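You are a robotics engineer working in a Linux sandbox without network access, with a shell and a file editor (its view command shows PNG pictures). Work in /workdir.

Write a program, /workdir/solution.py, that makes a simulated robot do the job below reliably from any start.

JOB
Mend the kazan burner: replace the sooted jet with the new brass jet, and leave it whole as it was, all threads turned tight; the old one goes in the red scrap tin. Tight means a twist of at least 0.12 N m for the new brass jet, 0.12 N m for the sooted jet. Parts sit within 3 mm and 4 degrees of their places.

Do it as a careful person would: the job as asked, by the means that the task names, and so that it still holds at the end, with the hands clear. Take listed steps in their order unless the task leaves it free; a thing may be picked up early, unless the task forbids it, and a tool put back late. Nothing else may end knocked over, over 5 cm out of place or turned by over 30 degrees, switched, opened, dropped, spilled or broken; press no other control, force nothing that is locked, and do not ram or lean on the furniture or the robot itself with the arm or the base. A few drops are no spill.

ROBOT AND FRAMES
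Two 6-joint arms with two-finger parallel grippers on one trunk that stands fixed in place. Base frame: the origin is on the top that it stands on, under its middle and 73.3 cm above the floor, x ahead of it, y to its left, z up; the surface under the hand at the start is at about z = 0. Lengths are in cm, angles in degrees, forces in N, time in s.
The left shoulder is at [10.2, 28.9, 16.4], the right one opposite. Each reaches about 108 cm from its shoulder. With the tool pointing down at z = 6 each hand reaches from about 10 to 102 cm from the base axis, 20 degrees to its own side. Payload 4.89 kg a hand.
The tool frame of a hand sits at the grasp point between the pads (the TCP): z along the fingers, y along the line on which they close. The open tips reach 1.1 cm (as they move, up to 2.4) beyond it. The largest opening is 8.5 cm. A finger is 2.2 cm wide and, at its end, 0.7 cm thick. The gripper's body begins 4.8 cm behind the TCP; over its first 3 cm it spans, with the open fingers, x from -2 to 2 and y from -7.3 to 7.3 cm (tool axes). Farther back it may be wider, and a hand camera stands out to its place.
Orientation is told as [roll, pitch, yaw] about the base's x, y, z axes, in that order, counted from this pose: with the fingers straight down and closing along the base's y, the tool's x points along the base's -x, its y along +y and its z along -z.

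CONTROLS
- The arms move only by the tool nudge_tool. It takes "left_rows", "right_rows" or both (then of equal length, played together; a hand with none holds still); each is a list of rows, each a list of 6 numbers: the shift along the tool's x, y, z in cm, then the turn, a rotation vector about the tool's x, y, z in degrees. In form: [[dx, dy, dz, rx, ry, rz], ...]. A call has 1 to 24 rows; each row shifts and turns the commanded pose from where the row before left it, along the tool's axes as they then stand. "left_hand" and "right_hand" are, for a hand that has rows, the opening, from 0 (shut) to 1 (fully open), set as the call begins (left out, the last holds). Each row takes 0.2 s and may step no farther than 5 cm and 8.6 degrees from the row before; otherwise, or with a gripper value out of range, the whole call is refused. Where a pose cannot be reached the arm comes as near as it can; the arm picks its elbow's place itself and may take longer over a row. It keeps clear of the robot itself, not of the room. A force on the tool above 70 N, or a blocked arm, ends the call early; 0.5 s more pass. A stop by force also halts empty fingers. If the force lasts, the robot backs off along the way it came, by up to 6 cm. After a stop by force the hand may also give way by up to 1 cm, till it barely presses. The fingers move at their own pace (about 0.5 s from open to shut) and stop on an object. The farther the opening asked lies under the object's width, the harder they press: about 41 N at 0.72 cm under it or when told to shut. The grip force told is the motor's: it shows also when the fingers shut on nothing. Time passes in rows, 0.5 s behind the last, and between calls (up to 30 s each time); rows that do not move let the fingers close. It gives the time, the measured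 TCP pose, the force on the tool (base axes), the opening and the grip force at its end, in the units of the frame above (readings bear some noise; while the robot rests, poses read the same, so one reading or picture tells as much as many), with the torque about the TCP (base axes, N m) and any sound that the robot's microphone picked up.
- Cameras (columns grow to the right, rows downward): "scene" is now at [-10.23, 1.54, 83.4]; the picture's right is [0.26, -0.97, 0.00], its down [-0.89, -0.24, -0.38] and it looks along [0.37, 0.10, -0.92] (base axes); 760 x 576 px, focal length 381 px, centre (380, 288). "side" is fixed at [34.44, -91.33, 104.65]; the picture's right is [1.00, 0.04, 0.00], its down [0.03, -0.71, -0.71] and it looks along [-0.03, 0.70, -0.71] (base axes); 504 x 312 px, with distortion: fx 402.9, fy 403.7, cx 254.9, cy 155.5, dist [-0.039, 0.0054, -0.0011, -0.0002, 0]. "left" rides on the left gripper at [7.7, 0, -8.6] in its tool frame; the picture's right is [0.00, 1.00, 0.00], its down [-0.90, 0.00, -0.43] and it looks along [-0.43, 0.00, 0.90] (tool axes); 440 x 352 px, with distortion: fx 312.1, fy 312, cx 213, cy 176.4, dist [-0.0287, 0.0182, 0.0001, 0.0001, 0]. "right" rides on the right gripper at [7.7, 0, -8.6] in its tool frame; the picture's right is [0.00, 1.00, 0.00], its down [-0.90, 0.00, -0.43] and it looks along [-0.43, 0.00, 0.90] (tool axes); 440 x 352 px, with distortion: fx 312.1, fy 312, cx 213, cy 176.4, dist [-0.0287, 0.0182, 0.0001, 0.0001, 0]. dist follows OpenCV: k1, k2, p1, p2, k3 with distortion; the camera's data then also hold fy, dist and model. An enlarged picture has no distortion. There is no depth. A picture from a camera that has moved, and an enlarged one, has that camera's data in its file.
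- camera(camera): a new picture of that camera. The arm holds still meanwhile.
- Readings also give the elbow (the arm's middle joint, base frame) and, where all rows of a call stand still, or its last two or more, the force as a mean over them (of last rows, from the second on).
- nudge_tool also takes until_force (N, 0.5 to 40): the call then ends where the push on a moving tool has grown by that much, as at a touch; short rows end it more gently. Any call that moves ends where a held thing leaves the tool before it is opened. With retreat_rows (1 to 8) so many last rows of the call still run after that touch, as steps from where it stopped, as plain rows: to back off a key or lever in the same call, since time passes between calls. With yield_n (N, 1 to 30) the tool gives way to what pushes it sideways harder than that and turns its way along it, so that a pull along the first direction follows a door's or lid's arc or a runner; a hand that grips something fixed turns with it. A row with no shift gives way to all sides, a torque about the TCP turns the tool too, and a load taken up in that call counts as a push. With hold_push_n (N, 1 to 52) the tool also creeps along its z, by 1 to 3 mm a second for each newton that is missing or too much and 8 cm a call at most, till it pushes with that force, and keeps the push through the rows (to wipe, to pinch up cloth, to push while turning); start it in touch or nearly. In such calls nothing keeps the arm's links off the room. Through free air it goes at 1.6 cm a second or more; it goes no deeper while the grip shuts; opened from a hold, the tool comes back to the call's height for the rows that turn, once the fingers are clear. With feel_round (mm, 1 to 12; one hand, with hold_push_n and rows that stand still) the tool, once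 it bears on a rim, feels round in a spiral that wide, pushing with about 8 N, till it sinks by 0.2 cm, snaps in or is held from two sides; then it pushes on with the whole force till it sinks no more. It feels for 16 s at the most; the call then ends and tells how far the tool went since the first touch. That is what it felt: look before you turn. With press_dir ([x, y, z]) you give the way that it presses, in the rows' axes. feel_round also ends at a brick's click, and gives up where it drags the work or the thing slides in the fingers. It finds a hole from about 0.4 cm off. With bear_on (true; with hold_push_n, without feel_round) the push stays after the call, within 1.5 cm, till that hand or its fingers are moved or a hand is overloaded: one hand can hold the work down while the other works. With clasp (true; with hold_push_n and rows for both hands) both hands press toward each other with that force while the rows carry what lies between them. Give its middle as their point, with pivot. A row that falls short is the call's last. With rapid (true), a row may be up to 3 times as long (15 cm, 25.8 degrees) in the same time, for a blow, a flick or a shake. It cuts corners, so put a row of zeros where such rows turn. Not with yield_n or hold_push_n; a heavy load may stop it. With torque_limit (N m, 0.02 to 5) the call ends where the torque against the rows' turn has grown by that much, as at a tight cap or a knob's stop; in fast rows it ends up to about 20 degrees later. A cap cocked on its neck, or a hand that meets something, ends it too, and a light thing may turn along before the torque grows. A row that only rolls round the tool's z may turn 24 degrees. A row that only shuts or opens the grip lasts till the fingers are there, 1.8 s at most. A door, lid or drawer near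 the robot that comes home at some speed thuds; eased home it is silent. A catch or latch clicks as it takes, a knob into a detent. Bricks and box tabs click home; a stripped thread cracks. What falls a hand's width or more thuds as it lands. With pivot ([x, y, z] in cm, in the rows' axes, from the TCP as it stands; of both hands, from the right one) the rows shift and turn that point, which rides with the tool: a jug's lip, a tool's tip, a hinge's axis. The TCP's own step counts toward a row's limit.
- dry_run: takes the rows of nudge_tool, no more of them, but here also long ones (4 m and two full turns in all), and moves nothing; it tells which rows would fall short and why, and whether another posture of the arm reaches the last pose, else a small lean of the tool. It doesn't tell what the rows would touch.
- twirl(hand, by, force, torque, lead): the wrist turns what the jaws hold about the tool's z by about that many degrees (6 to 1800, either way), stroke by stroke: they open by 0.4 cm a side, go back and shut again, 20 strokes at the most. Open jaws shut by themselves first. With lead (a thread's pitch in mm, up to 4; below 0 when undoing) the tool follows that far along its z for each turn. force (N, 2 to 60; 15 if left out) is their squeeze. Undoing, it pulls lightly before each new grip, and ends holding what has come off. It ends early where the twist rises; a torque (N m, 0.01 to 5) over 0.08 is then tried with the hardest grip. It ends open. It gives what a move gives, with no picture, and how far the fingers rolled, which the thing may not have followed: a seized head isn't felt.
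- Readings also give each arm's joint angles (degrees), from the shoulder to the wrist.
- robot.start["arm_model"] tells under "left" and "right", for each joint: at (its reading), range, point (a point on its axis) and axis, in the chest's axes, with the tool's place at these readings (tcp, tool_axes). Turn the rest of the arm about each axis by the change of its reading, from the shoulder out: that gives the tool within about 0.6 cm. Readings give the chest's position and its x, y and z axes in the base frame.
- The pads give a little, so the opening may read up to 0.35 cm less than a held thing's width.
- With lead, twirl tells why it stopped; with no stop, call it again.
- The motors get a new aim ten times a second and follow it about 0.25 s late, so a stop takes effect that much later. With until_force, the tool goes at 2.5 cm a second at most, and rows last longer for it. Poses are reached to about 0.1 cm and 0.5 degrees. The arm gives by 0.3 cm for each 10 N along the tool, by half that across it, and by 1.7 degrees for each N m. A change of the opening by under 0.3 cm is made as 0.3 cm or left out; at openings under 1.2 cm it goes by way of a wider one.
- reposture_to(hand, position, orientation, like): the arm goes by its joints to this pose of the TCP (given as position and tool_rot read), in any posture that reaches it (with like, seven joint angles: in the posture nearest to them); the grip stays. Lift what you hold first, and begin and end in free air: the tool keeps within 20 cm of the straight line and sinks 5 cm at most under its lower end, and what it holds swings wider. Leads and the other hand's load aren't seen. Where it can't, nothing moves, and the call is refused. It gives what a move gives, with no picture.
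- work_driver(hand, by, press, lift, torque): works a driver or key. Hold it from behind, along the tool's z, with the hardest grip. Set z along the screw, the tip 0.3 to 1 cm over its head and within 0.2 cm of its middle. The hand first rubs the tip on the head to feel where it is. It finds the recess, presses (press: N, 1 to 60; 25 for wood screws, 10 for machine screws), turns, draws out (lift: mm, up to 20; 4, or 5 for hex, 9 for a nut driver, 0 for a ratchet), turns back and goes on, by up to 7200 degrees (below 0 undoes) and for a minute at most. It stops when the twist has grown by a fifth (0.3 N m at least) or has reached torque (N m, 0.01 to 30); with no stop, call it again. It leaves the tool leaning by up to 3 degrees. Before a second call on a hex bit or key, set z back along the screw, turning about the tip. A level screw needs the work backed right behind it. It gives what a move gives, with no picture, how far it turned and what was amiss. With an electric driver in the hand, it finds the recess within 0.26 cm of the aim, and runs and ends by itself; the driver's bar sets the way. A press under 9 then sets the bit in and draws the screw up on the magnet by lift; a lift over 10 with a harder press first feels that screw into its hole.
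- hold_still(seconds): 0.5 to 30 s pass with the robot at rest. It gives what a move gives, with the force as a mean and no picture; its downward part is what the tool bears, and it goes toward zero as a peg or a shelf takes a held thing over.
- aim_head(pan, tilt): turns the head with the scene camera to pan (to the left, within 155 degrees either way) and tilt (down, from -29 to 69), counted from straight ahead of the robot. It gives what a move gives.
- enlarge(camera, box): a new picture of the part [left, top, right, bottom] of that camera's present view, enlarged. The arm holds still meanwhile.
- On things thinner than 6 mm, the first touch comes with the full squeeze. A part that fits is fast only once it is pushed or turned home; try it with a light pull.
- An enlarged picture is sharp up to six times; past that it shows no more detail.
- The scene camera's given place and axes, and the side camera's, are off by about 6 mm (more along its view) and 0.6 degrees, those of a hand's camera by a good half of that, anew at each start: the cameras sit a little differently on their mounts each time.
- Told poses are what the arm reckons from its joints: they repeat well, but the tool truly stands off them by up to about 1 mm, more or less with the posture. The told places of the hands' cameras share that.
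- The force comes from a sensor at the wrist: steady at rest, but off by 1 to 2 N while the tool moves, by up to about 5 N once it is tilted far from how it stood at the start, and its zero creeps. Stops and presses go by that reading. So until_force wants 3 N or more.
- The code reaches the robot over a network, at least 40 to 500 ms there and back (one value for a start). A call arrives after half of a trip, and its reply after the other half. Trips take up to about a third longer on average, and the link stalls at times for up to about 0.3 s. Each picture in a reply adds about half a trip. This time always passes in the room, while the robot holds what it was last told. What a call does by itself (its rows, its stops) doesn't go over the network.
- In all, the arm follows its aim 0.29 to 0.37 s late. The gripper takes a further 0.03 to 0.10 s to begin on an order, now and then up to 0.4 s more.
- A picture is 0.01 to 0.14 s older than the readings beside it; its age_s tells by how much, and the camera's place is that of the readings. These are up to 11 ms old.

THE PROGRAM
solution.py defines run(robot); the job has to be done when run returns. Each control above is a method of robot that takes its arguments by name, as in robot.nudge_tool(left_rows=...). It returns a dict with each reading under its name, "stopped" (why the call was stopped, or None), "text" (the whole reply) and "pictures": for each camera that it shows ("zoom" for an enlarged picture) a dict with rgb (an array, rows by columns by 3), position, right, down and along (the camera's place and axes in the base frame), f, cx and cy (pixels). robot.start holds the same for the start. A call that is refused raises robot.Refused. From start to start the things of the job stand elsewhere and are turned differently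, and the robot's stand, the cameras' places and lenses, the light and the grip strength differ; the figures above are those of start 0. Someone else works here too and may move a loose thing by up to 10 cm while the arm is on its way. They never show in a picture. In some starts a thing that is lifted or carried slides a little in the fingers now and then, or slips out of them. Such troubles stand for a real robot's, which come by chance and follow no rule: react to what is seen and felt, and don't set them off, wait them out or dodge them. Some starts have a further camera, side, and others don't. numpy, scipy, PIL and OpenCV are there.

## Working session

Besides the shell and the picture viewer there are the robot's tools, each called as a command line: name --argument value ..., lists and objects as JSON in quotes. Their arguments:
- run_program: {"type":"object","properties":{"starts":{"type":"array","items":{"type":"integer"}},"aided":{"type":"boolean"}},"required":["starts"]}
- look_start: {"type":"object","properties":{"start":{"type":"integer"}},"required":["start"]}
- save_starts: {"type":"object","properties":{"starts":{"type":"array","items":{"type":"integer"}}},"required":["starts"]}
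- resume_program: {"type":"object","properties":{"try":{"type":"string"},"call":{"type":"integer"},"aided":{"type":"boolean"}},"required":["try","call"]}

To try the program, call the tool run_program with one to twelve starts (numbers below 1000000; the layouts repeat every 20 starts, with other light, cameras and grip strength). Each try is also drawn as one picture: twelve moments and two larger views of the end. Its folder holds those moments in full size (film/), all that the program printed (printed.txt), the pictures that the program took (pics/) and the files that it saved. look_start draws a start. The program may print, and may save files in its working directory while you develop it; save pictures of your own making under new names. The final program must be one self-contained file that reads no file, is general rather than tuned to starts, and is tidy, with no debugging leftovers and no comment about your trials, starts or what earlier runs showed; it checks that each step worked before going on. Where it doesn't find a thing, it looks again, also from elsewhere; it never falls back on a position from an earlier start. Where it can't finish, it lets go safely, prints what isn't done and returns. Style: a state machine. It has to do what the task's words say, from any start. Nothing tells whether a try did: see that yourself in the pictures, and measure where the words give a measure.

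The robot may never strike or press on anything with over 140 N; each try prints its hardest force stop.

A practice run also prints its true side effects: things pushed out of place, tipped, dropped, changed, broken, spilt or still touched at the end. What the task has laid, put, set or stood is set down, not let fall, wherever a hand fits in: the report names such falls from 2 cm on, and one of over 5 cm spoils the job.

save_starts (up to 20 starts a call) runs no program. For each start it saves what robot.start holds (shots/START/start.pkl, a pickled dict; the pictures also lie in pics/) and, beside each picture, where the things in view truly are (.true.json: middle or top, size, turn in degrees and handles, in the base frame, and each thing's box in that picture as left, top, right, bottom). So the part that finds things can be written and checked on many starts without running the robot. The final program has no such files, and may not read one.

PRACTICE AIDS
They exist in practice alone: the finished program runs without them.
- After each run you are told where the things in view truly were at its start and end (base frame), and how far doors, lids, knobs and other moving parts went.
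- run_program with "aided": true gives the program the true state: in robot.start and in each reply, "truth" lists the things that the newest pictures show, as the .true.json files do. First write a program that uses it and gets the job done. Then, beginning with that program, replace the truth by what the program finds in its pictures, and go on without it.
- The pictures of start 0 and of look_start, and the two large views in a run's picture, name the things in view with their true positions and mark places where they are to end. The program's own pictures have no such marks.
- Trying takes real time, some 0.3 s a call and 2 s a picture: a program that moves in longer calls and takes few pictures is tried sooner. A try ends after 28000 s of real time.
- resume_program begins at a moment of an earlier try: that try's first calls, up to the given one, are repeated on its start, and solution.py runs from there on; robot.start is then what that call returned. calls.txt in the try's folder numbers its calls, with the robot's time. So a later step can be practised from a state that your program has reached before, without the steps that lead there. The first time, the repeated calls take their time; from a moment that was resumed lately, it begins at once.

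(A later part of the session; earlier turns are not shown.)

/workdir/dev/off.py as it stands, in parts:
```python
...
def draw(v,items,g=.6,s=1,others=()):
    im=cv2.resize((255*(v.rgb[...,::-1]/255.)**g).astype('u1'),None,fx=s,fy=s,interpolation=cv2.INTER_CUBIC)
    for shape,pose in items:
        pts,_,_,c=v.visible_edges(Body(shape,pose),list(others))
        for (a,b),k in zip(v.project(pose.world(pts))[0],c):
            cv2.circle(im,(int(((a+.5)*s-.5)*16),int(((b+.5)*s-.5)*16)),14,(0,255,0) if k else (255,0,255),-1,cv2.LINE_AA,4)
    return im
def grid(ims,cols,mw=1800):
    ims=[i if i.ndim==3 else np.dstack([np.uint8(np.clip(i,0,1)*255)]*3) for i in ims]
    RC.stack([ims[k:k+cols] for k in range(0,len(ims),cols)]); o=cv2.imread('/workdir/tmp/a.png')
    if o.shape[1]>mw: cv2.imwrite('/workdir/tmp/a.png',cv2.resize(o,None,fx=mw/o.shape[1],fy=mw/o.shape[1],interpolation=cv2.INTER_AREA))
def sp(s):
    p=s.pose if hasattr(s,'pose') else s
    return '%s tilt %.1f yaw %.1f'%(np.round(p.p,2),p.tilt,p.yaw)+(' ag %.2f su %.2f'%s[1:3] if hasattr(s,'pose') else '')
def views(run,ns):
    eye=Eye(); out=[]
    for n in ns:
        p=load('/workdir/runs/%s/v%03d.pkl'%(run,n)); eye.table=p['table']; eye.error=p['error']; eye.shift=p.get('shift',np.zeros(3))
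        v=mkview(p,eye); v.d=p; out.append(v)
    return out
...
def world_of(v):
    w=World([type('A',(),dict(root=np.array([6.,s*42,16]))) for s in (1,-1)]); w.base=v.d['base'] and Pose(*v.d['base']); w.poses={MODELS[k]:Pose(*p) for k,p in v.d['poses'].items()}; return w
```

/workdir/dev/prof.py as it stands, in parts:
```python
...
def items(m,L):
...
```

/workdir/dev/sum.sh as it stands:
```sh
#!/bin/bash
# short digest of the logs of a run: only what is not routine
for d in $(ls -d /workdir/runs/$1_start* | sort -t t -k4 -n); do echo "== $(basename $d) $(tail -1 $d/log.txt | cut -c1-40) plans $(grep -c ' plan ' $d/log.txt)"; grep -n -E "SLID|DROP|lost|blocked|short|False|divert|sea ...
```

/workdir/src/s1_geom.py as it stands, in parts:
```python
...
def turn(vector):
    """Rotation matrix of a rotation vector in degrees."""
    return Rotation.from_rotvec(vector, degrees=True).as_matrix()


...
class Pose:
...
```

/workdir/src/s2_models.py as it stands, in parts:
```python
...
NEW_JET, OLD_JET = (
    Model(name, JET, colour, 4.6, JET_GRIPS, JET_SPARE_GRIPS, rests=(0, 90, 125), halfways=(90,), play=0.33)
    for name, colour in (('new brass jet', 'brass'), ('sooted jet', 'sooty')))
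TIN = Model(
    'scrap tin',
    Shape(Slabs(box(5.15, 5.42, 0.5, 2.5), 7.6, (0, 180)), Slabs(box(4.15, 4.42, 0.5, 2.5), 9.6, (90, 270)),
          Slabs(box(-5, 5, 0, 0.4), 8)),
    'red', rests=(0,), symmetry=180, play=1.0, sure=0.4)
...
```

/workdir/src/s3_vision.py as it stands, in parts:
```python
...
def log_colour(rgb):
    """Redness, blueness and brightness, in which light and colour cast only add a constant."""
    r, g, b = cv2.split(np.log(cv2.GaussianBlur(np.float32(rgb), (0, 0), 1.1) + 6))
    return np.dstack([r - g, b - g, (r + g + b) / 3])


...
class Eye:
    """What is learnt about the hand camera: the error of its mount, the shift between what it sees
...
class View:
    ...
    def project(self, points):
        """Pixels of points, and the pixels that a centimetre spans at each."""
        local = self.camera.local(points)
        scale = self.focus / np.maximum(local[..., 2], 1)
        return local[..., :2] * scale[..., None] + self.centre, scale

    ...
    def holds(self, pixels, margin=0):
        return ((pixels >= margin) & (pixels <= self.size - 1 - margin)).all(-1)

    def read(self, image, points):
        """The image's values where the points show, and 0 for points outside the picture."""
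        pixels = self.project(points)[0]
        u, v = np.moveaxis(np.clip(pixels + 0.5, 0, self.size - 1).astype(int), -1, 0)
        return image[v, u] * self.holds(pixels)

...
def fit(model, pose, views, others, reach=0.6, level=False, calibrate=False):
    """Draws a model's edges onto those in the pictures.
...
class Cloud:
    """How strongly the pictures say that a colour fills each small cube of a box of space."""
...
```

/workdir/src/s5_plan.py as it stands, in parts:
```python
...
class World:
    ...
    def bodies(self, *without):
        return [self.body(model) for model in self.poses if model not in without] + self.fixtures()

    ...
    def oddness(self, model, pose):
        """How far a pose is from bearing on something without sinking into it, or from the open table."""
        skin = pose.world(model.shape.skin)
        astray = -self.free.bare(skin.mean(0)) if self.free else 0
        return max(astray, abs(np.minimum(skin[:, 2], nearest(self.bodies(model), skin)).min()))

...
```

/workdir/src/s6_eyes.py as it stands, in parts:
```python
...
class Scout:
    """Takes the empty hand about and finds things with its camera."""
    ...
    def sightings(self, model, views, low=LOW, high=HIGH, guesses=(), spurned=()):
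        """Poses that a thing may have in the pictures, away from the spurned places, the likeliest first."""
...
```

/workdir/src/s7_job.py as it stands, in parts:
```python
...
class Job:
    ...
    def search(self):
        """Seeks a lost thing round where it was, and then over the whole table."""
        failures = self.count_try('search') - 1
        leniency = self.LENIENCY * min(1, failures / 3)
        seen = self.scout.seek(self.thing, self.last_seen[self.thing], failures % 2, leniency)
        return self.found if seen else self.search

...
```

run_program --starts '[5,100,103,105,106,109,110,111,112,113]' --aided true

```text
start 5: the program ran to its end; ended at 1083 s after 485 calls; force stops 0; side effects: none; picture: runs/054_start5/film.png
truly, at the start (base frame, cm): burner head middle [37.0, 15.0, 6.9], turned -90.0 degrees; brass flame ring middle [37.0, 15.0, 10.9], turned -90.0 degrees; flame cap middle [37.0, 15.0, 11.8], turned -90.0 degrees; kazan support ring middle [37.0, 15.0, 13.5], turned -90.0 degrees; new brass jet middle [13.4, 4.7, 1.2], turned 82.0 degrees; gorelka scrap top [30.4, -10.1, 0.4], turned 175.0 degrees; leaflet middle [64.3, -15.6, 13.3], turned -85.0 degrees; red scrap tin middle [30.4, -10.1, 1.3], turned 175.0 degrees
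truly, at the end (base frame, cm): burner head middle [36.9, 15.0, 6.9], turned -91.0 degrees; brass flame ring middle [36.9, 14.9, 10.9], turned -90.0 degrees; flame cap middle [37.0, 14.9, 11.8], turned -90.0 degrees; kazan support ring middle [37.0, 14.9, 13.5], turned -90.0 degrees; new brass jet middle [37.0, 15.0, 6.1], turned -130.0 degrees; sooted jet middle [30.4, -10.1, 1.9], turned -21.0 degrees; gorelka scrap top [30.4, -10.1, 0.4], turned 175.0 degrees; red scrap tin middle [30.4, -10.1, 1.3], turned 175.0 degrees; leaflet middle [64.3, -15.6, 13.3], turned -85.0 degrees
The burner is whole again with the new jet tight, and the old jet is in the tin.

start 100: the program ran to its end; ended at 1610 s after 803 calls; force stops 0; side effects: none; picture: runs/054_start100/film.png
truly, at the start (base frame, cm): burner head middle [37.0, 15.0, 6.9], turned -90.0 degrees; brass flame ring middle [37.0, 15.0, 10.9], turned -90.0 degrees; flame cap middle [37.0, 15.0, 11.8], turned -90.0 degrees; kazan support ring middle [37.0, 15.0, 13.5], turned -90.0 degrees; new brass jet middle [20.9, -0.3, 1.2], turned 26.0 degrees; sooted jet middle [37.0, 15.0, 6.1], turned -90.0 degrees; gorelka scrap top [28.2, -11.5, 0.4], turned 38.0 degrees; leaflet middle [52.6, -19.3, 13.3], turned -105.0 degrees; red scrap tin middle [28.2, -11.5, 1.3], turned 38.0 degrees
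truly, at the end (base frame, cm): burner head middle [37.0, 15.1, 6.9], turned 1.0 degrees; brass flame ring middle [37.0, 15.0, 10.9], turned -90.0 degrees; flame cap middle [37.0, 14.9, 11.8], turned -91.0 degrees; kazan support ring middle [37.0, 14.9, 13.5], turned -90.0 degrees; new brass jet middle [37.0, 15.0, 6.1], turned -105.0 degrees; sooted jet middle [28.3, -11.5, 1.9], turned 155.0 degrees; gorelka scrap top [28.2, -11.5, 0.4], turned 38.0 degrees; red scrap tin middle [28.2, -11.5, 1.3], turned 38.0 degrees; leaflet middle [52.6, -19.3, 13.3], turned -105.0 degrees
The burner is whole again with the new jet tight, and the old jet is in the tin.

start 103: the program ran to its end; ended at 1273 s after 535 calls; force stops 0; side effects: none; picture: runs/054_start103/film.png
truly, at the start (base frame, cm): burner head middle [37.0, 5.0, 6.9], turned -90.0 degrees; brass flame ring middle [37.0, 5.0, 10.9], turned -90.0 degrees; flame cap middle [37.0, 5.0, 11.8], turned -90.0 degrees; kazan support ring middle [37.0, 5.0, 13.5], turned -90.0 degrees; new brass jet middle [24.5, -27.3, 1.2], turned -119.0 degrees; sooted jet middle [37.0, 5.0, 6.1], turned -90.0 degrees; gorelka scrap top [20.4, -3.8, 0.4], turned 74.0 degrees; leaflet middle [62.7, -10.7, 13.3], turned -99.0 degrees
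truly, at the end (base frame, cm): burner head middle [37.1, 5.0, 6.9], turned -90.0 degrees; brass flame ring middle [37.0, 5.0, 10.9], turned -89.0 degrees; flame cap middle [36.9, 5.0, 11.8], turned -91.0 degrees; kazan support ring middle [37.0, 4.9, 13.5], turned -90.0 degrees; new brass jet middle [37.0, 5.0, 6.1], turned 165.0 degrees; sooted jet middle [20.4, -3.7, 1.9], turned 88.0 degrees; gorelka scrap top [20.4, -3.8, 0.4], turned 74.0 degrees; red scrap tin middle [20.4, -3.8, 1.3], turned 74.0 degrees
The burner is whole again with the new jet tight, and the old jet is in the tin.

start 105: the program ran to its end; ended at 1038 s after 525 calls; force stops 0; side effects: none; picture: runs/054_start105/film.png
truly, at the start (base frame, cm): burner head middle [37.0, 15.0, 6.9], turned -90.0 degrees; brass flame ring middle [37.0, 15.0, 10.9], turned -90.0 degrees; flame cap middle [37.0, 15.0, 11.8], turned -90.0 degrees; kazan support ring middle [37.0, 15.0, 13.5], turned -90.0 degrees; new brass jet middle [13.4, 4.7, 1.2], turned 82.0 degrees; sooted jet middle [37.0, 15.0, 6.1], turned -90.0 degrees; gorelka scrap top [30.4, -10.1, 0.4], turned 175.0 degrees; leaflet middle [64.3, -15.6, 13.3], turned -85.0 degrees; red scrap tin middle [30.4, -10.1, 1.3], turned 175.0 degrees
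truly, at the end (base frame, cm): burner head middle [37.0, 15.1, 6.9], turned -90.0 degrees; brass flame ring middle [36.9, 15.1, 10.9], turned -89.0 degrees; flame cap middle [36.9, 15.0, 11.8], turned -90.0 degrees; kazan support ring middle [37.0, 14.9, 13.5], turned -90.0 degrees; new brass jet middle [37.0, 15.0, 6.1], turned -104.0 degrees; sooted jet middle [30.3, -10.0, 1.9], turned -21.0 degrees; gorelka scrap top [30.4, -10.1, 0.4], turned 175.0 degrees; red scrap tin middle [30.4, -10.1, 1.3], turned 175.0 degrees
The burner is whole again with the new jet tight, and the old jet is in the tin.

start 106: the program ran to its end; ended at 980 s after 473 calls; force stops 0; side effects: none; picture: runs/054_start106/film.png
truly, at the start (base frame, cm): burner head middle [32.0, 10.0, 6.9], turned -90.0 degrees; brass flame ring middle [32.0, 10.0, 10.9], turned -90.0 degrees; flame cap middle [32.0, 10.0, 11.8], turned -90.0 degrees; kazan support ring middle [32.0, 10.0, 13.5], turned -90.0 degrees; new brass jet middle [30.3, -8.5, 1.2], turned 135.0 degrees; gorelka scrap top [16.0, -14.0, 0.4], turned -15.0 degrees; leaflet middle [59.1, -21.9, 13.3], turned -88.0 degrees
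truly, at the end (base frame, cm): burner head middle [32.0, 10.0, 6.9], turned -88.0 degrees; brass flame ring middle [32.1, 10.0, 10.9], turned -89.0 degrees; flame cap middle [32.1, 10.1, 11.8], turned -91.0 degrees; kazan support ring middle [32.0, 9.9, 13.5], turned -90.0 degrees; new brass jet middle [32.0, 10.0, 6.1], turned -16.0 degrees; sooted jet middle [16.0, -13.9, 1.9], turned 151.0 degrees; gorelka scrap top [16.0, -14.0, 0.4], turned -15.0 degrees; red scrap tin middle [16.0, -14.0, 1.3], turned -15.0 degrees
The burner is whole again with the new jet tight, and the old jet is in the tin.

start 109: the program ran to its end; ended at 1337 s after 670 calls; force stops 0; side effects: none; picture: runs/054_start109/film.png
truly, at the start (base frame, cm): burner head middle [32.0, 10.0, 6.9], turned -90.0 degrees; brass flame ring middle [32.0, 10.0, 10.9], turned -90.0 degrees; flame cap middle [32.0, 10.0, 11.8], turned -90.0 degrees; kazan support ring middle [32.0, 10.0, 13.5], turned -90.0 degrees; new brass jet middle [9.5, -3.6, 1.2], turned 35.0 degrees; gorelka scrap top [22.2, -9.8, 0.4], turned 55.0 degrees; leaflet middle [56.6, -15.7, 13.3], turned -86.0 degrees
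truly, at the end (base frame, cm): burner head middle [31.9, 10.0, 6.9], turned -92.0 degrees; brass flame ring middle [32.0, 10.0, 10.9], turned -92.0 degrees; flame cap middle [32.0, 9.9, 11.8], turned -90.0 degrees; kazan support ring middle [32.0, 10.1, 13.5], turned -90.0 degrees; sooted jet middle [22.1, -9.8, 1.9], turned -90.0 degrees; gorelka scrap top [22.2, -9.8, 0.4], turned 55.0 degrees; red scrap tin middle [22.2, -9.8, 1.3], turned 55.0 degrees; leaflet middle [56.6, -15.7, 13.3], turned -86.0 degrees
The burner is whole again with the new jet tight, and the old jet is in the tin.

start 110: the program ran to its end; ended at 500 s after 347 calls; force stops 0; side effects: gorelka jet on the floor; picture: runs/054_start110/film.png
truly, at the start (base frame, cm): burner head middle [32.0, 10.0, 6.9], turned -90.0 degrees; brass flame ring middle [32.0, 10.0, 10.9], turned -90.0 degrees; flame cap middle [32.0, 10.0, 11.8], turned -90.0 degrees; kazan support ring middle [32.0, 10.0, 13.5], turned -90.0 degrees; new brass jet middle [25.1, -1.7, 1.2], turned 84.0 degrees; gorelka scrap top [28.4, -13.1, 0.4], turned -7.0 degrees; leaflet middle [57.0, -22.3, 13.3], turned -86.0 degrees; red scrap tin middle [28.4, -13.1, 1.3], turned -7.0 degrees
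truly, at the end (base frame, cm): burner head middle [32.0, 10.0, 6.9], turned -90.0 degrees; brass flame ring middle [32.0, 10.0, 10.9], turned -90.0 degrees; flame cap middle [32.0, 10.0, 11.8], turned -90.0 degrees; kazan support ring middle [32.0, 10.0, 13.5], turned -90.0 degrees; new brass jet middle [10.2, 9.4, -71.8], turned -128.0 degrees; gorelka scrap top [28.4, -13.1, 0.4], turned -7.0 degrees
Stopped (new brass jet: no success with "search"). Not done: the new jet is not tight on the burner; the old jet is not in the tin.

start 111: the program ran to its end; ended at 392 s after 293 calls; force stops 0; side effects: none; picture: runs/054_start111/film.png
truly, at the start (base frame, cm): burner head middle [32.0, 10.0, 6.9], turned -90.0 degrees; flame cap middle [32.0, 10.0, 11.8], turned -90.0 degrees; kazan support ring middle [32.0, 10.0, 13.5], turned -90.0 degrees; new brass jet middle [13.0, 5.3, 1.2], turned 107.0 degrees; sooted jet middle [32.0, 10.0, 6.1], turned -90.0 degrees; gorelka scrap top [13.7, -10.9, 0.4], turned 93.0 degrees; leaflet middle [54.5, -13.0, 13.3], turned -90.0 degrees
truly, at the end (base frame, cm): burner head middle [32.0, 10.0, 6.9], turned -90.0 degrees; brass flame ring middle [32.0, 10.0, 10.9], turned -90.0 degrees; flame cap middle [32.0, 10.0, 11.8], turned -90.0 degrees; kazan support ring middle [32.0, 10.0, 13.5], turned -90.0 degrees; new brass jet middle [13.0, 5.3, 1.2], turned 107.0 degrees; sooted jet middle [32.0, 10.0, 6.1], turned -90.0 degrees; gorelka scrap top [13.7, -10.9, 0.4], turned 93.0 degrees
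Stopped (scrap tin: no success with "search"). Not done: the new jet is not tight on the burner; the old jet is not in the tin.

start 112: the program ran to its end; ended at 961 s after 432 calls; force stops 0; side effects: none; picture: runs/054_start112/film.png
truly, at the start (base frame, cm): burner head middle [32.0, 10.0, 6.9], turned -90.0 degrees; brass flame ring middle [32.0, 10.0, 10.9], turned -90.0 degrees; flame cap middle [32.0, 10.0, 11.8], turned -90.0 degrees; kazan support ring middle [32.0, 10.0, 13.5], turned -90.0 degrees; new brass jet middle [14.1, -11.2, 1.2], turned -139.0 degrees; gorelka scrap top [27.8, -8.6, 0.4], turned 48.0 degrees; leaflet middle [55.9, -7.2, 13.3], turned -99.0 degrees; red scrap tin middle [27.8, -8.6, 1.3], turned 48.0 degrees
truly, at the end (base frame, cm): burner head middle [31.9, 10.0, 6.9], turned -93.0 degrees; brass flame ring middle [32.0, 9.9, 10.9], turned -90.0 degrees; flame cap middle [32.0, 9.8, 11.8], turned -90.0 degrees; kazan support ring middle [31.9, 10.0, 13.5], turned -90.0 degrees; new brass jet middle [32.0, 10.0, 6.1], turned 162.0 degrees; sooted jet middle [27.9, -8.7, 1.9], turned -1.0 degrees; gorelka scrap top [27.8, -8.6, 0.4], turned 48.0 degrees; red scrap tin middle [27.8, -8.6, 1.3], turned 48.0 degrees; leaflet middle [55.9, -7.2, 13.3], turned -99.0 degrees
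The burner is whole again with the new jet tight, and the old jet is in the tin.

start 113: the program ran to its end; ended at 1211 s after 516 calls; force stops 0; side effects: none; picture: runs/054_start113/film.png
truly, at the start (base frame, cm): burner head middle [37.0, 15.0, 6.9], turned -90.0 degrees; brass flame ring middle [37.0, 15.0, 10.9], turned -90.0 degrees; flame cap middle [37.0, 15.0, 11.8], turned -90.0 degrees; kazan support ring middle [37.0, 15.0, 13.5], turned -90.0 degrees; new brass jet middle [16.4, -6.1, 1.2], turned 37.0 degrees; gorelka scrap top [29.0, -15.0, 0.4], turned -90.0 degrees; leaflet middle [64.6, -20.3, 13.3], turned -90.0 degrees; red scrap tin middle [29.0, -15.0, 1.3], turned -90.0 degrees
truly, at the end (base frame, cm): burner head middle [37.1, 15.0, 6.9], turned -90.0 degrees; brass flame ring middle [37.1, 15.0, 10.9], turned 11.0 degrees; flame cap middle [37.0, 14.9, 11.8], turned -91.0 degrees; kazan support ring middle [36.9, 15.0, 13.5], turned -90.0 degrees; sooted jet middle [29.1, -15.0, 1.9], turned -81.0 degrees; gorelka scrap top [29.0, -15.0, 0.4], turned -90.0 degrees; red scrap tin middle [29.0, -15.0, 1.3], turned -90.0 degrees; leaflet middle [64.6, -20.3, 13.3], turned -90.0 degrees
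The burner is whole again with the new jet tight, and the old jet is in the tin.
```

```bash
cd /workdir; head -40 runs/054_start110/log.txt | cut -c1-200; echo; head -30 runs/054_start111/log.txt | cut -c1-200; grep -h ports\ v runs/054_*/log.txt
```

```text
    2 make_room                            cpu0.2  
        base (31.84 10.06 -0.00) t0.0 y-90 eye (0.16 -0.24 -0.49) (0.24 0.12 0.01)
   93 survey                               cpu14.6  
        seen v11-12 scrap tin True (28.27 -12.99 0.06) t1.3 y-7 ag 0.56 su 0.60 err (-0.14 0.12 -0.05) true t0 y-7.0 
  103 locate      scrap tin                cpu1.2  
        seen v13-14 new brass jet True (24.88 -3.10 1.31) t91.3 y84 ag 0.95 su 0.82 err (-0.05 0.08 -0.01) true t90 y84.0 rival t4 su 0.59
  114 locate      new brass jet            cpu4.9  
  114 plan        new brass jet  the table cpu5.5 lean 110 pick (24.93 -2.74 2.91) l20.0 s-96 place (50.00 34.50 1.19) t90.0 y90 
  140 grasp       new brass jet  the table cpu0.1  w 2.39 z 2.90
        stop lost (24.96 -2.78 15.85) l19.8 s-96 w 0.0 F [-0.3  0.1 -0.6] Tz 0.02 
  145 carry       new brass jet  the table cpu2.7  w 0.00 z 15.85
  147 dropped     new brass jet  the table cpu0.0  
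  147 locate      new brass jet  the table cpu0.0  
  161 search      new brass jet  the table cpu2.7  
  203 search      new brass jet  the table cpu4.9  
  224 search      new brass jet  the table cpu0.8  
  263 search      new brass jet  the table cpu3.1  
  282 search      new brass jet  the table cpu0.8  
  320 search      new brass jet  the table cpu4.8  
  341 search      new brass jet  the table cpu0.8  
  380 search      new brass jet  the table cpu4.6  
  400 search      new brass jet  the table cpu0.7  
  439 search      new brass jet  the table cpu2.7  
  458 search      new brass jet  the table cpu0.7  
  496 search      new brass jet  the table cpu2.7  
give_up GiveUp('new brass jet: no success with "search"') 

    2 make_room                            cpu0.2  
        base (32.02 10.10 -0.00) t0.0 y-90 eye (0.26 0.30 -0.20) (-0.01 0.10 0.01)
   84 survey                               cpu13.0  
   84 locate      scrap tin                cpu0.0  
   99 search      scrap tin                cpu1.2  
  132 search      scrap tin                cpu3.3  
  150 search      scrap tin                cpu1.1  
  183 search      scrap tin                cpu3.3  
  200 search      scrap tin                cpu1.2  
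  234 search      scrap tin                cpu3.4  
  252 search      scrap tin                cpu1.2  
  286 search      scrap tin                cpu3.3  
  303 search      scrap tin                cpu1.2  
  336 search      scrap tin                cpu3.3  
  354 search      scrap tin                cpu1.2  
  388 search      scrap tin                cpu3.1  
give_up GiveUp('scrap tin: no success with "search"') 
        ports v39-40 assumed -90.0 read -89.0 true -89.0
        ports v72-73 assumed 177.1 read -143.9 true -52.0
        ports v76-77 assumed -89.9 read -88.9 true 1.0
        ports v44-45 assumed -89.9 read -90.9 true -92.0
        ports v48-49 assumed -89.9 read -89.9 true -90.0
        ports v39-40 assumed -89.9 read -89.9 true -90.0
        ports v43-44 assumed -89.9 read -96.9 true -97.0
        ports v47-48 assumed -89.9 read -90.9 true -90.0
        ports v39-40 assumed -89.9 read -94.9 true -94.0
        ports v43-44 assumed -89.9 read -87.9 true -88.0
        ports v57-58 assumed -90.0 read -91.0 true -92.0
        ports v64-65 assumed -106.0 read -109.0 true -108.0
        ports v73-74 assumed -98.3 read -103.3 true -105.0
        ports v77-78 assumed -89.9 read -91.9 true -92.0
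        ports v37-38 assumed -90.1 read -88.1 true -90.0
        ports v41-42 assumed -90.1 read -92.1 true -93.0
        ports v45-46 assumed -90.1 read -89.1 true -90.0
        ports v49-50 assumed -90.1 read -90.1 true -90.0
        ports v60-61 assumed -90.1 read -91.1 true -90.0
        ports v39-40 assumed -90.1 read -88.1 true -89.0
        ports v43-44 assumed -90.1 read -92.1 true -91.0
```

```bash
cd /workdir; dev/sum.sh 054 130 12
```

```text
== 054_start100  1610 finish                     its sea plans 21
85: stop lost (51.07 22.72 16.68) l0.3 s0 w 0.4 F [ 0.5 -0.3 0.1] Tz -0.01 
90: 867 search burner head its seat cpu8.3 
99: stop lost (53.74 23.48 6.86) l25.5 s-83 w 0.0 F [ 0.4 -0.1 1.2] Tz 0.02 
104: 979 search burner head the table cpu6.9 
109: stop lost (54.23 24.21 7.41) l26.0 s100 w 0.0 F [-0.7 0.4 1.2] Tz 0.0 
114: 1051 search burner head the table cpu7.3 
172: stop lost (41.06 47.60 5.40) l0.3 s-0 w 0.0 F [ 0.7 -0.2 0.4] Tz -0.03 
177: 1518 search support ring its seat cpu6.8 
== 054_start103  1272 finish                     its sea plans 13
10: stop lost (34.32 -19.55 4.80) l0.4 s-120 w 0.0 F [-0.2 0.1 0.1] Tz 0.02 
15: 215 search new brass jet the table cpu8.4 
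== 054_start105  1038 finish                     its sea plans 13
== 054_start106   980 finish                     its sea plans 12
== 054_start109  1337 finish                     its sea plans 16
68: seen v35-36 new brass jet False None err true t0 y-133.0 
71: 664 search new brass jet its seat cpu8.4 
74: stop lost (39.04 52.13 4.67) l0.1 s75 w 0.0 F [-0.5 -0.7 0.3] Tz 0.03 
79: 724 search new brass jet its seat cpu7.8 
105: stop lost (52.28 31.56 10.53) l0.1 s-1 w 0.33 F [-1.3 -1.4 0.5] Tz -0.02 
110: 980 search burner head its seat cpu6.8 
117: stop lost (56.27 30.74 10.55) l0.1 s-18 w 0.0 F [-0.9 -1.4 1.1] Tz 0.02 
122: 1053 search burner head its seat cpu6.9 
== 054_start110 give_up GiveUp('new brass jet: no succes plans 1
10: stop lost (24.96 -2.78 15.85) l19.8 s-96 w 0.0 F [-0.3 0.1 -0.6] Tz 0.02 
14: 161 search new brass jet the table cpu2.7 
15: 203 search new brass jet the table cpu4.9 
16: 224 search new brass jet the table cpu0.8 
17: 263 search new brass jet the table cpu3.1 
18: 282 search new brass jet the table cpu0.8 
19: 320 search new brass jet the table cpu4.8 
20: 341 search new brass jet the table cpu0.8 
21: 380 search new brass jet the table cpu4.6 
22: 400 search new brass jet the table cpu0.7 
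23: 439 search new brass jet the table cpu2.7 
24: 458 search new brass jet the table cpu0.7 
== 054_start111 give_up GiveUp('scrap tin: no success wi plans 0
5: 99 search scrap tin cpu1.2 
6: 132 search scrap tin cpu3.3 
7: 150 search scrap tin cpu1.1 
8: 183 search scrap tin cpu3.3 
9: 200 search scrap tin cpu1.2 
10: 234 search scrap tin cpu3.4 
11: 252 search scrap tin cpu1.2 
12: 286 search scrap tin cpu3.3 
13: 303 search scrap tin cpu1.2 
14: 336 search scrap tin cpu3.3 
15: 354 search scrap tin cpu1.2 
16: 388 search scrap tin cpu3.1 
== 054_start112   961 finish                     its sea plans 11
== 054_start113  1211 finish                     its sea plans 13
17: stop lost (37.81 10.08 18.56) l0.4 s-0 w 0.87 F [ 0.1 0. -0.4] Tz 0.0 
22: 226 search support ring the table cpu7.4 
101: stop lost (51.54 16.65 5.97) l0.1 s-0 w 0.0 F [-0.8 -0.2 -0.7] Tz 0.0 
106: 965 search flame ring its seat cpu5.5 
== 054_start5  1083 finish                     its sea plans 12
```

```bash
cd /workdir; cat > tmp/q.py <<'E'
exec(open('/workdir/dev/off.py').read())
vs=views('054_start111',range(0,20))
ims=[draw(v,[],g=1) for v in vs[:5]]+[draw(v,[],g=1) for v in vs[11:14]]
ims+=[vs[k].share['red'] for k in (0,1,3,4)]
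grid(ims,4)
print(vs[0].eye.table)
for k in range(5):
    v=vs[k]; p=np.array([13.7,-10.9,0.4]); px=v.project(p)[0]
    if v.holds(px):
        c=log_colour(v.rgb)[int(px[1]),int(px[0])]-v.eye.table; print(k,px.round(),v.rgb[int(px[1]),int(px[0])],c.round(2))
E
python3 tmp/q.py
```

```text
[ 0.18103361 -0.22330499  4.671133  ]
1 [257. 110.] [155  66  71] [ 0.63  0.29 -0.11]
4 [136. 130.] [142  58  62] [ 0.66  0.29 -0.21]
```

View /workdir/tmp/a.png

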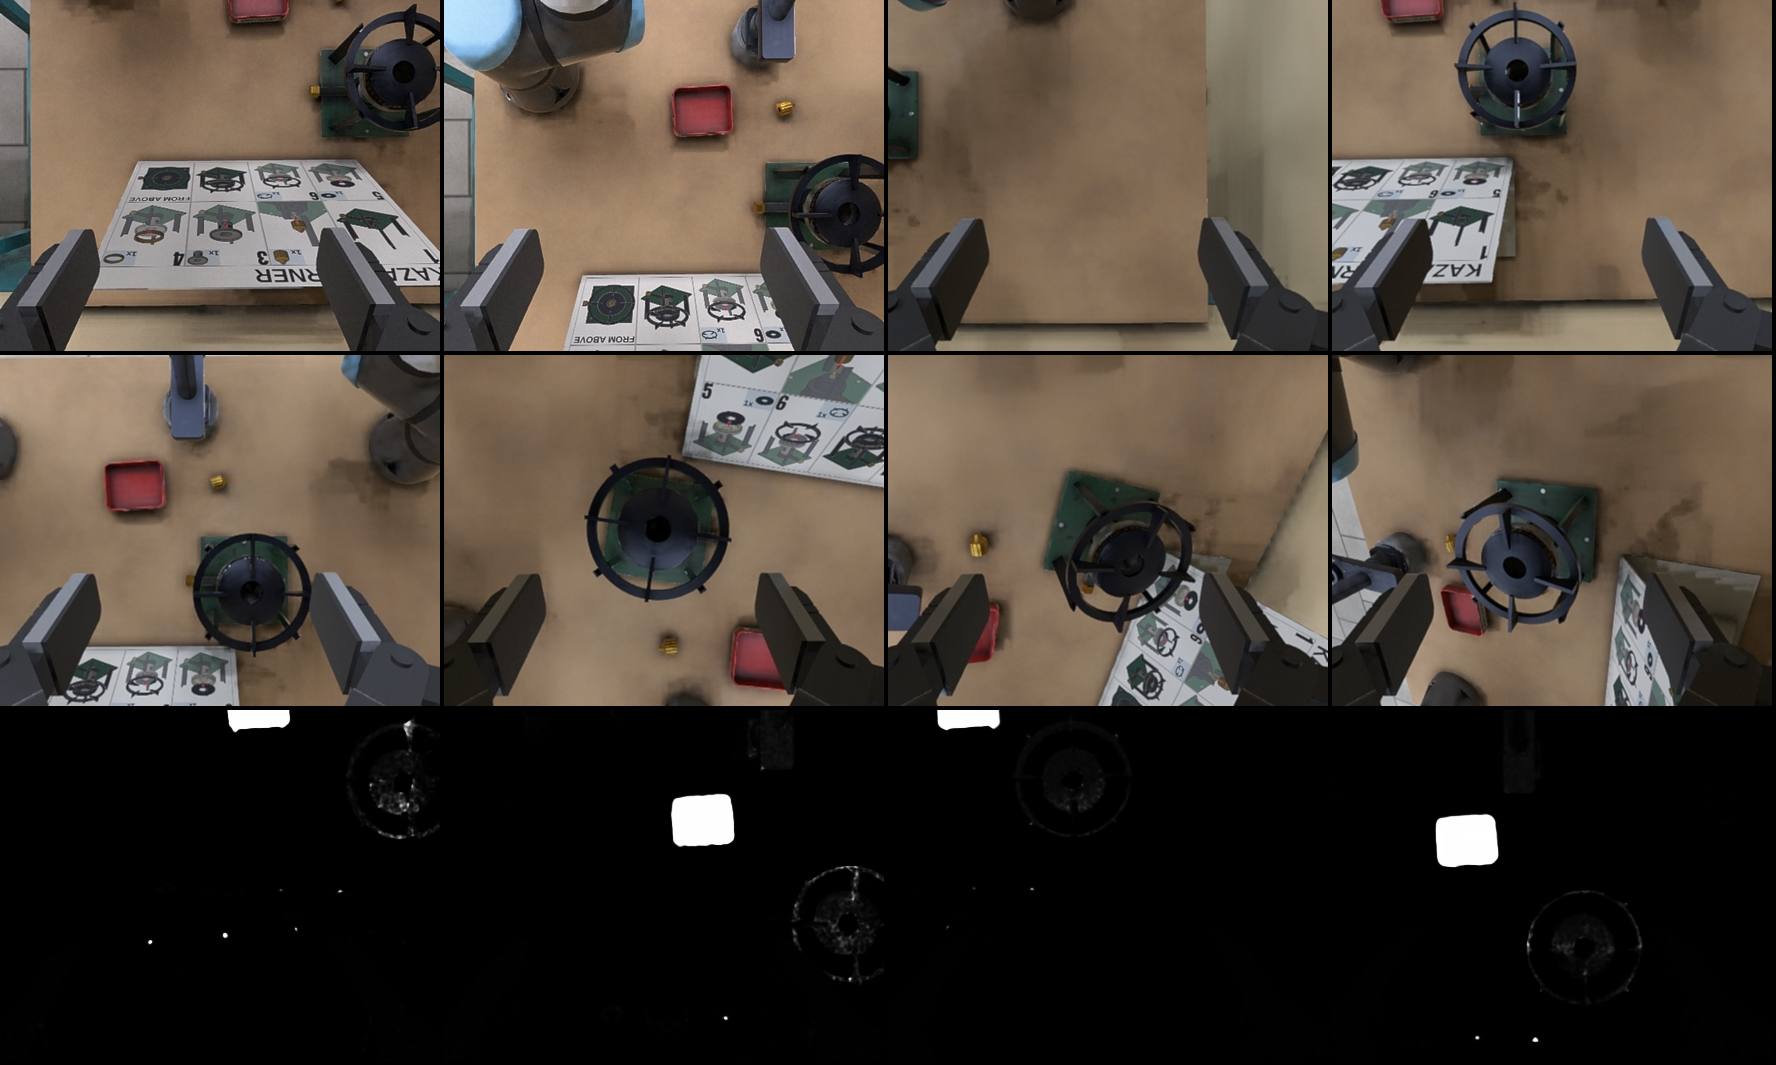

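```bash
cd /workdir; cat > tmp/q.py <<'E'
exec(open('/workdir/dev/off.py').read())
allv=views('054_start111',range(0,12)); w=world_of(allv[11]); 
vs=allv[:5]
e=allv[11]; 
print(e.eye.error)
right=Eye(); right.table=vs[0].d['table']
for v in vs[:2]: v.eye=right
print({m.name:sp(p) for m,p in w.poses.items()})
w.poses.pop(NEW_JET,None)
sc=Scout.__new__(Scout); sc.world=w
others=w.bodies(TIN)
cloud=Cloud('red',vs,others,None,Scout.LOW,Scout.HIGH)
print(len(cloud.seeds),cloud.value.max(),cloud.seeds.mean(0))
poses=cloud.poses(TIN,0,0,wanted=2); print([sp(p) for p in poses])
for p in poses:
    s=fit(TIN,p,vs,others,.7,level=True); print(sp(s)); s=fit(TIN,s.pose,vs,others,.3); print('  ',sp(s),w.oddness(TIN,s.pose))
print([sp(s) for s in sc.sightings(TIN,vs)])
true=Pose((13.7,-10.9,0),turn(93*Z)); print(sp(fit(TIN,true,vs,others,.3)))
grid([draw(v,[(TIN.shape,true)],s=2) for v in (vs[1],vs[4])],2)
E
python3 tmp/q.py; grep -h "seen.*scrap tin" runs/05[14]_*/log.txt | awk '{print $12}' | sort | uniq -c | head -40
```

```text
[ 2.64223929e-01  3.04477139e-01 -2.02707579e-01 -1.76725927e-04
  1.82622474e-03  1.33352862e-04]
{'sooted jet': '[32.02 10.1   4.6 ] tilt 0.0 yaw -89.7', 'burner head': '[32.02 10.1   3.  ] tilt 0.0 yaw -89.7', 'flame ring': '[32.02 10.1  10.  ] tilt 0.0 yaw -89.7', 'flame cap': '[32.02 10.1  11.1 ] tilt 0.0 yaw -89.7', 'support ring': '[32.02 10.1  11.8 ] tilt 0.0 yaw -89.7', 'new brass jet': '[13.22  3.96  0.05] tilt 87.6 yaw 107.1'}
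7954 0.9999996821085612 [ 14.46712346 -10.84636661   6.04211717]
['[ 13.46 -11.3   -0.  ] tilt 0.0 yaw -86.5']
[ 13.61 -11.16   0.  ] tilt 0.0 yaw -85.7 ag 0.30 su 0.35
   [ 13.8  -11.06  -1.28] tilt 9.1 yaw -85.7 ag 0.53 su 0.46 2.005603304513026
[]
[ 13.92 -10.8   -0.67] tilt 9.2 yaw 93.4 ag 0.54 su 0.47
      1 0.53
      1 0.56
      3 0.57
      1 0.58
      2 0.59
      3 0.60
      8 0.61
      4 0.62
      4 0.63
      7 0.64
      4 0.65
      7 0.66
      2 0.67
      5 0.68
      2 0.69
      1 0.70
      1 0.71
      4 0.72
      4 0.73
```

View /workdir/tmp/a.png

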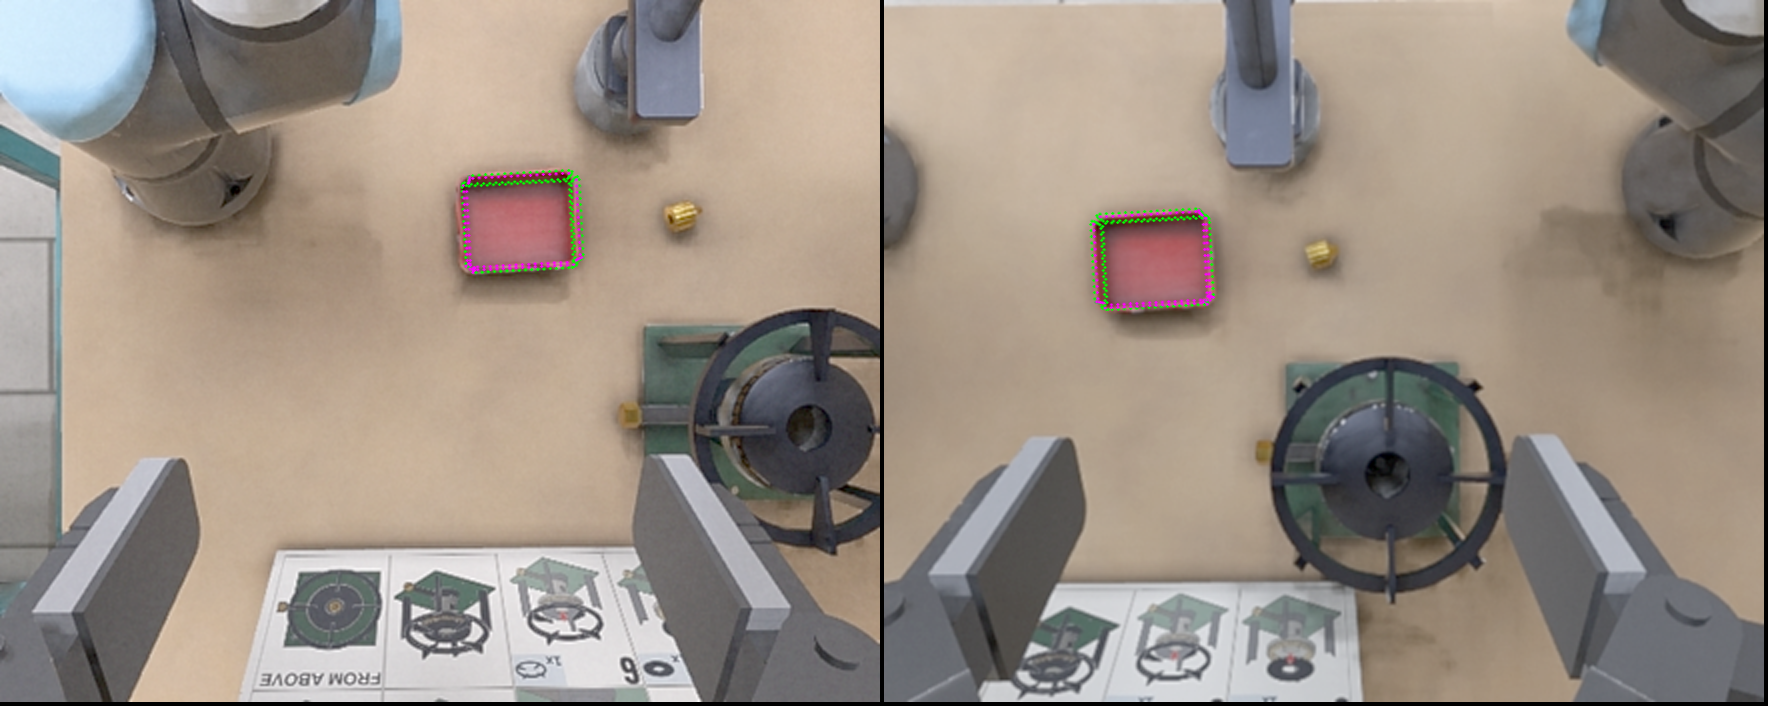

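```bash
cd /workdir; cat > tmp/q.py <<'E'
import glob,re,numpy as np
rows=[]
for f in sorted(glob.glob('/workdir/runs/*/log.txt')):
    L=open(f).read().split('\n')
    for i,l in enumerate(L):
        if ' dropped ' in l and 'jet' in l:
            name='new brass jet' if 'new brass' in l else 'sooted jet'
            at=None
            for j in range(i-1,max(0,i-6),-1):
                m=re.search(r'(DROP .*|stop lost )\(([-\d. ]+)\)',L[j])
                if m: at=np.array(m.group(2).split(),float); forced='DROP' in L[j]; break
            if at is None: continue
            end=None
            for k in L[i:]:
                m=re.search(r'seen .* %s True \(([-\d. ]+)\)'%name,k)
                if m: end=np.array(m.group(1).split(),float); break
            rows.append((at[2],f.split('/')[-2],name[:3],forced,at,end))
rows.sort(key=lambda r:r[0])
for z,run,n,fo,at,end in rows: print('%5.1f %s %s %s at %s'%(z,run,n,'F' if fo else 'R',at[:2].round()), 'LOST' if end is None else 'd %.0f to %s'%(np.linalg.norm((end-at)[:2]),end.round()))
E
python3 tmp/q.py; sed -n '/def route/,$p' src/s5_plan.py; grep -h " plan .*new brass" runs/054_*/log.txt | cut -c18-150
```

```text
  3.9 037_start16 new R at [48. 37.] d 5 to [48. 33.  2.]
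  4.3 049_start34 new R at [45. 35.] d 2 to [43. 36. -0.]
  4.3 037_start11 new R at [47. 39.] d 3 to [50. 37.  1.]
  4.6 051_start48 new F at [49. 38.] d 5 to [47. 34. -0.]
  4.6 042_start17 new R at [43. 37.] d 9 to [34. 37.  1.]
  4.7 054_start109 new R at [39. 52.] d 5 to [40. 57. -0.]
  4.7 051_start48 new F at [46. 39.] d 6 to [48. 34.  1.]
  4.7 037_start17 new R at [52. 43.] d 6 to [54. 48.  1.]
  4.7 049_start37 new F at [39. 35.] d 0 to [39. 35. -0.]
  4.7 049_start34 new R at [44. 31.] d 2 to [46. 29.  1.]
  4.7 025_start2 new R at [18. -1.] d 2 to [19. -2.  1.]
  4.8 049_start21 new R at [53. 15.] d 4 to [57. 16. -0.]
  4.8 047_start16 new F at [34. 26.] d 2 to [34. 28.  2.]
  4.8 051_start58 new F at [44. 49.] d 1 to [44. 49. -0.]
  4.8 054_start103 new R at [ 34. -20.] d 2 to [ 32. -21.   2.]
  4.8 039_start17 new R at [21.  3.] d 3 to [19.  0.  1.]
  4.9 049_start34 new F at [41. 35.] d 1 to [41. 36.  0.]
  4.9 051_start43 new F at [ 29. -24.] d 5 to [ 25. -21.   1.]
  4.9 049_start16 new F at [48. 32.] d 3 to [50. 31.  1.]
  5.0 047_start16 new F at [41. 33.] d 3 to [41. 30. -0.]
  5.0 051_start51 new F at [50. 58.] d 2 to [52. 58.  0.]
  5.4 047_start21 new F at [ 22. -29.] d 11 to [ 15. -38.   1.]
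  5.5 047_start8 soo F at [30. -5.] d 1 to [30. -5.  0.]
  5.8 051_start58 new F at [46. 31.] d 1 to [46. 32.  2.]
  5.9 051_start40 new F at [68. 36.] d 1 to [69. 37.  1.]
  6.0 047_start34 soo F at [21. -7.] d 5 to [ 20. -12.   2.]
  6.1 039_start17 new R at [21.  1.] d 7 to [17. -5.  2.]
  6.1 047_start21 new R at [25. -9.] d 17 to [ 16. -23.   1.]
  6.6 036_start2 soo R at [33. -7.] d 12 to [22. -6.  1.]
  6.7 047_start34 soo R at [14. -5.] d 1 to [14. -5.  2.]
  6.9 037_start3 new R at [ 23. -18.] d 3 to [ 20. -20.  -0.]
  7.3 047_start0 soo F at [34. -2.] d 14 to [ 40. -15.   1.]
  7.3 051_start48 soo F at [33. -7.] d 2 to [31. -7.  2.]
  7.3 047_start34 soo F at [25. -7.] d 1 to [25. -8.  0.]
  7.4 049_start37 soo F at [28. -9.] d 1 to [ 27. -10.   0.]
  7.6 047_start8 new R at [41. 31.] d 2 to [41. 33. -0.]
  9.0 047_start12 new F at [35. 22.] d 1 to [36. 22. -0.]
  9.7 047_start8 soo F at [37.  4.] d 9 to [30. -2.  0.]
  9.9 051_start58 new R at [45. 30.] d 25 to [64. 46.  1.]
 10.3 049_start32 soo F at [32. 10.] d 0 to [32. 10.  5.]
 10.3 047_start22 soo F at [37.  4.] d 3 to [33.  3.  2.]
 10.6 049_start37 new R at [40. 27.] d 1 to [40. 28. -0.]
 10.6 051_start58 new F at [35. 22.] d 8 to [42. 17.  3.]
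 10.9 042_start1 soo R at [37.  7.] d 4 to [40. 10.  1.]
 10.9 047_start18 soo F at [37. 11.] d 2 to [38. 10.  3.]
 10.9 039_start1 soo R at [37.  8.] d 15 to [50. -1.  1.]
 12.5 051_start51 new F at [44. 40.] d 3 to [46. 39.  1.]
 13.7 047_start8 new F at [40. 26.] d 0 to [41. 26.  1.]
 14.2 037_start16 soo R at [30.  1.] d 26 to [55.  4.  2.]
 15.8 054_start110 new R at [25. -3.] LOST
 16.1 047_start31 new F at [21. 19.] d 16 to [8. 9. 1.]
 16.2 047_start18 soo F at [40.  6.] d 19 to [ 49. -11.   1.]
 16.7 047_start10 new F at [27. -2.] d 8 to [29.  6.  3.]
 16.9 049_start29 new F at [37. 11.] d 10 to [41.  2.  2.]
 17.2 047_start31 new F at [20. 14.] d 8 to [24. 21.  1.]
 18.0 042_start7 soo R at [24.  4.] d 12 to [19. 15.  2.]
 18.0 049_start29 new F at [30.  6.] d 4 to [26.  7. 12.]
 18.8 049_start35 new F at [27. 14.] d 4 to [31. 16.  2.]
 18.9 047_start31 new F at [28. 16.] d 1 to [27. 17.  2.]
 19.8 045_start11 new R at [21.  8.] d 20 to [ 25. -11.   1.]
 27.0 049_start29 new R at [45.  7.] d 32 to [45. 39.  0.]
    def route(self, end, opening, load=None):
        """Poses that the arm can follow to a place above the end, or None; with a load, as low as may be.

        load is the thing held and its grip. It is given room to hang from the very fingertips.
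        """
        def options():
            direct = self.detour(end, opening, load, 0)
            if direct[0] < 15:
                yield direct
            far = length((end.p - self.arm.tool.p)[:2]) > 12
            yield from cheapest([direct] + [self.detour(end, opening, load, b) for b in (-10, 10, -20, 20) if far])

        return next((poses for _, poses in options() if self.arm.reaches(poses + [end])), None)
 new brass jet  the table cpu6.2 lean 90 pick (20.47 -0.32 2.82) l2.0 s26 place (40.70 45.25 1.19) t90.0 y75 
 new brass jet  the table cpu0.4 lean 45 pick (43.51 45.89 2.66) l45.0 s30 place (66.00 46.00 0.00) t0.0 y75 
 new brass jet  its seat  cpu0.8 lean 0 pick (65.91 45.91 2.78) l0.0 s0 place (36.97 15.04 4.60) t0.0 y75 
 new brass jet  the table cpu5.8 lean 90 pick (24.74 -26.99 2.82) l5.0 s-119 place (34.75 -18.70 1.19) t90.0 y-150 
 new brass jet  the table cpu5.9 lean 110 pick (32.32 -21.86 3.22) l15.9 s-78 place (42.70 36.75 1.19) t90.0 y-15 
 new brass jet  the table cpu0.5 lean 45 pick (44.82 35.43 2.66) l45.0 s-30 place (54.00 38.00 0.00) t0.0 y15 
 new brass jet  its seat  cpu0.8 lean 0 pick (54.07 38.05 2.78) l0.0 s0 place (37.03 5.05 4.60) t0.0 y15 
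 new brass jet  the table cpu7.4 lean 70 pick (13.46 4.82 2.91) l20.0 s82 place (42.00 44.50 1.19) t90.0 y90 
 new brass jet  the table cpu0.5 lean 45 pick (42.32 47.21 2.66) l45.0 s90 place (44.00 50.00 0.00) t0.0 y60 
 new brass jet  its seat  cpu0.9 lean 0 pick (43.88 50.01 2.78) l0.0 s-0 place (36.91 15.01 4.60) t0.0 y60 
 new brass jet  the table cpu5.8 lean 90 pick (30.58 -8.86 2.82) l1.0 s-45 place (53.50 32.00 1.19) t90.0 y120 
 new brass jet  the table cpu0.4 lean 45 pick (50.80 31.70 2.66) l45.0 s-0 place (36.00 62.00 0.00) t0.0 y120 
 new brass jet  its seat  cpu0.9 lean 0 pick (35.96 62.00 2.78) l0.0 s0 place (31.98 10.01 4.60) t0.0 y120 
 new brass jet  the table cpu7.4 lean 90 pick (9.78 -4.05 2.88) l20.0 s-56 place (47.25 36.70 1.19) t90.0 y60 
 new brass jet  the table cpu0.5 lean 45 pick (48.57 39.05 2.66) l45.0 s60 place (48.00 66.00 0.00) t0.0 y60 
 new brass jet  its seat  cpu0.8 lean 0 pick (47.99 66.01 2.78) l0.0 s-0 place (31.97 10.02 4.60) t0.0 y60 
 new brass jet  its seat  cpu0.8 lean 0 pick (39.27 67.60 2.78) l0.0 s75 place (31.97 10.02 4.60) t0.0 y-105 
 new brass jet  its seat  cpu0.8 lean 0 pick (39.93 56.69 2.78) l0.0 s3 place (31.97 10.02 4.60) t0.0 y30 
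 new brass jet  the table cpu5.5 lean 110 pick (24.93 -2.74 2.91) l20.0 s-96 place (50.00 34.50 1.19) t90.0 y90 
 new brass jet  the table cpu0.7 lean 45 pick (13.18 -11.76 2.66) l45.1 s-138 place (32.00 -24.00 0.00) t0.0 y-31 
 new brass jet  its seat  cpu0.9 lean 0 pick (31.98 -24.01 2.78) l0.0 s-16 place (31.97 10.00 4.60) t0.0 y-30 
 new brass jet  the table cpu0.9 lean 45 pick (17.40 -5.27 2.66) l45.2 s35 place (30.00 -2.00 0.00) t0.0 y92 
 new brass jet  its seat  cpu0.9 lean 0 pick (30.06 -2.09 2.78) l0.0 s-13 place (36.99 14.94 4.60) t0.0 y95 
 new brass jet  the table cpu6.7 lean 70 pick (13.51 4.93 2.91) l20.0 s82 place (42.00 46.50 1.19) t90.0 y150 
 new brass jet  the table cpu0.5 lean 45 pick (41.78 49.23 2.66) l45.0 s91 place (46.00 52.00 0.00) t0.0 y121 
 new brass jet  its seat  cpu0.9 lean 0 pick (46.04 52.09 2.78) l0.0 s1 place (36.94 15.04 4.60) t0.0 y120 
```

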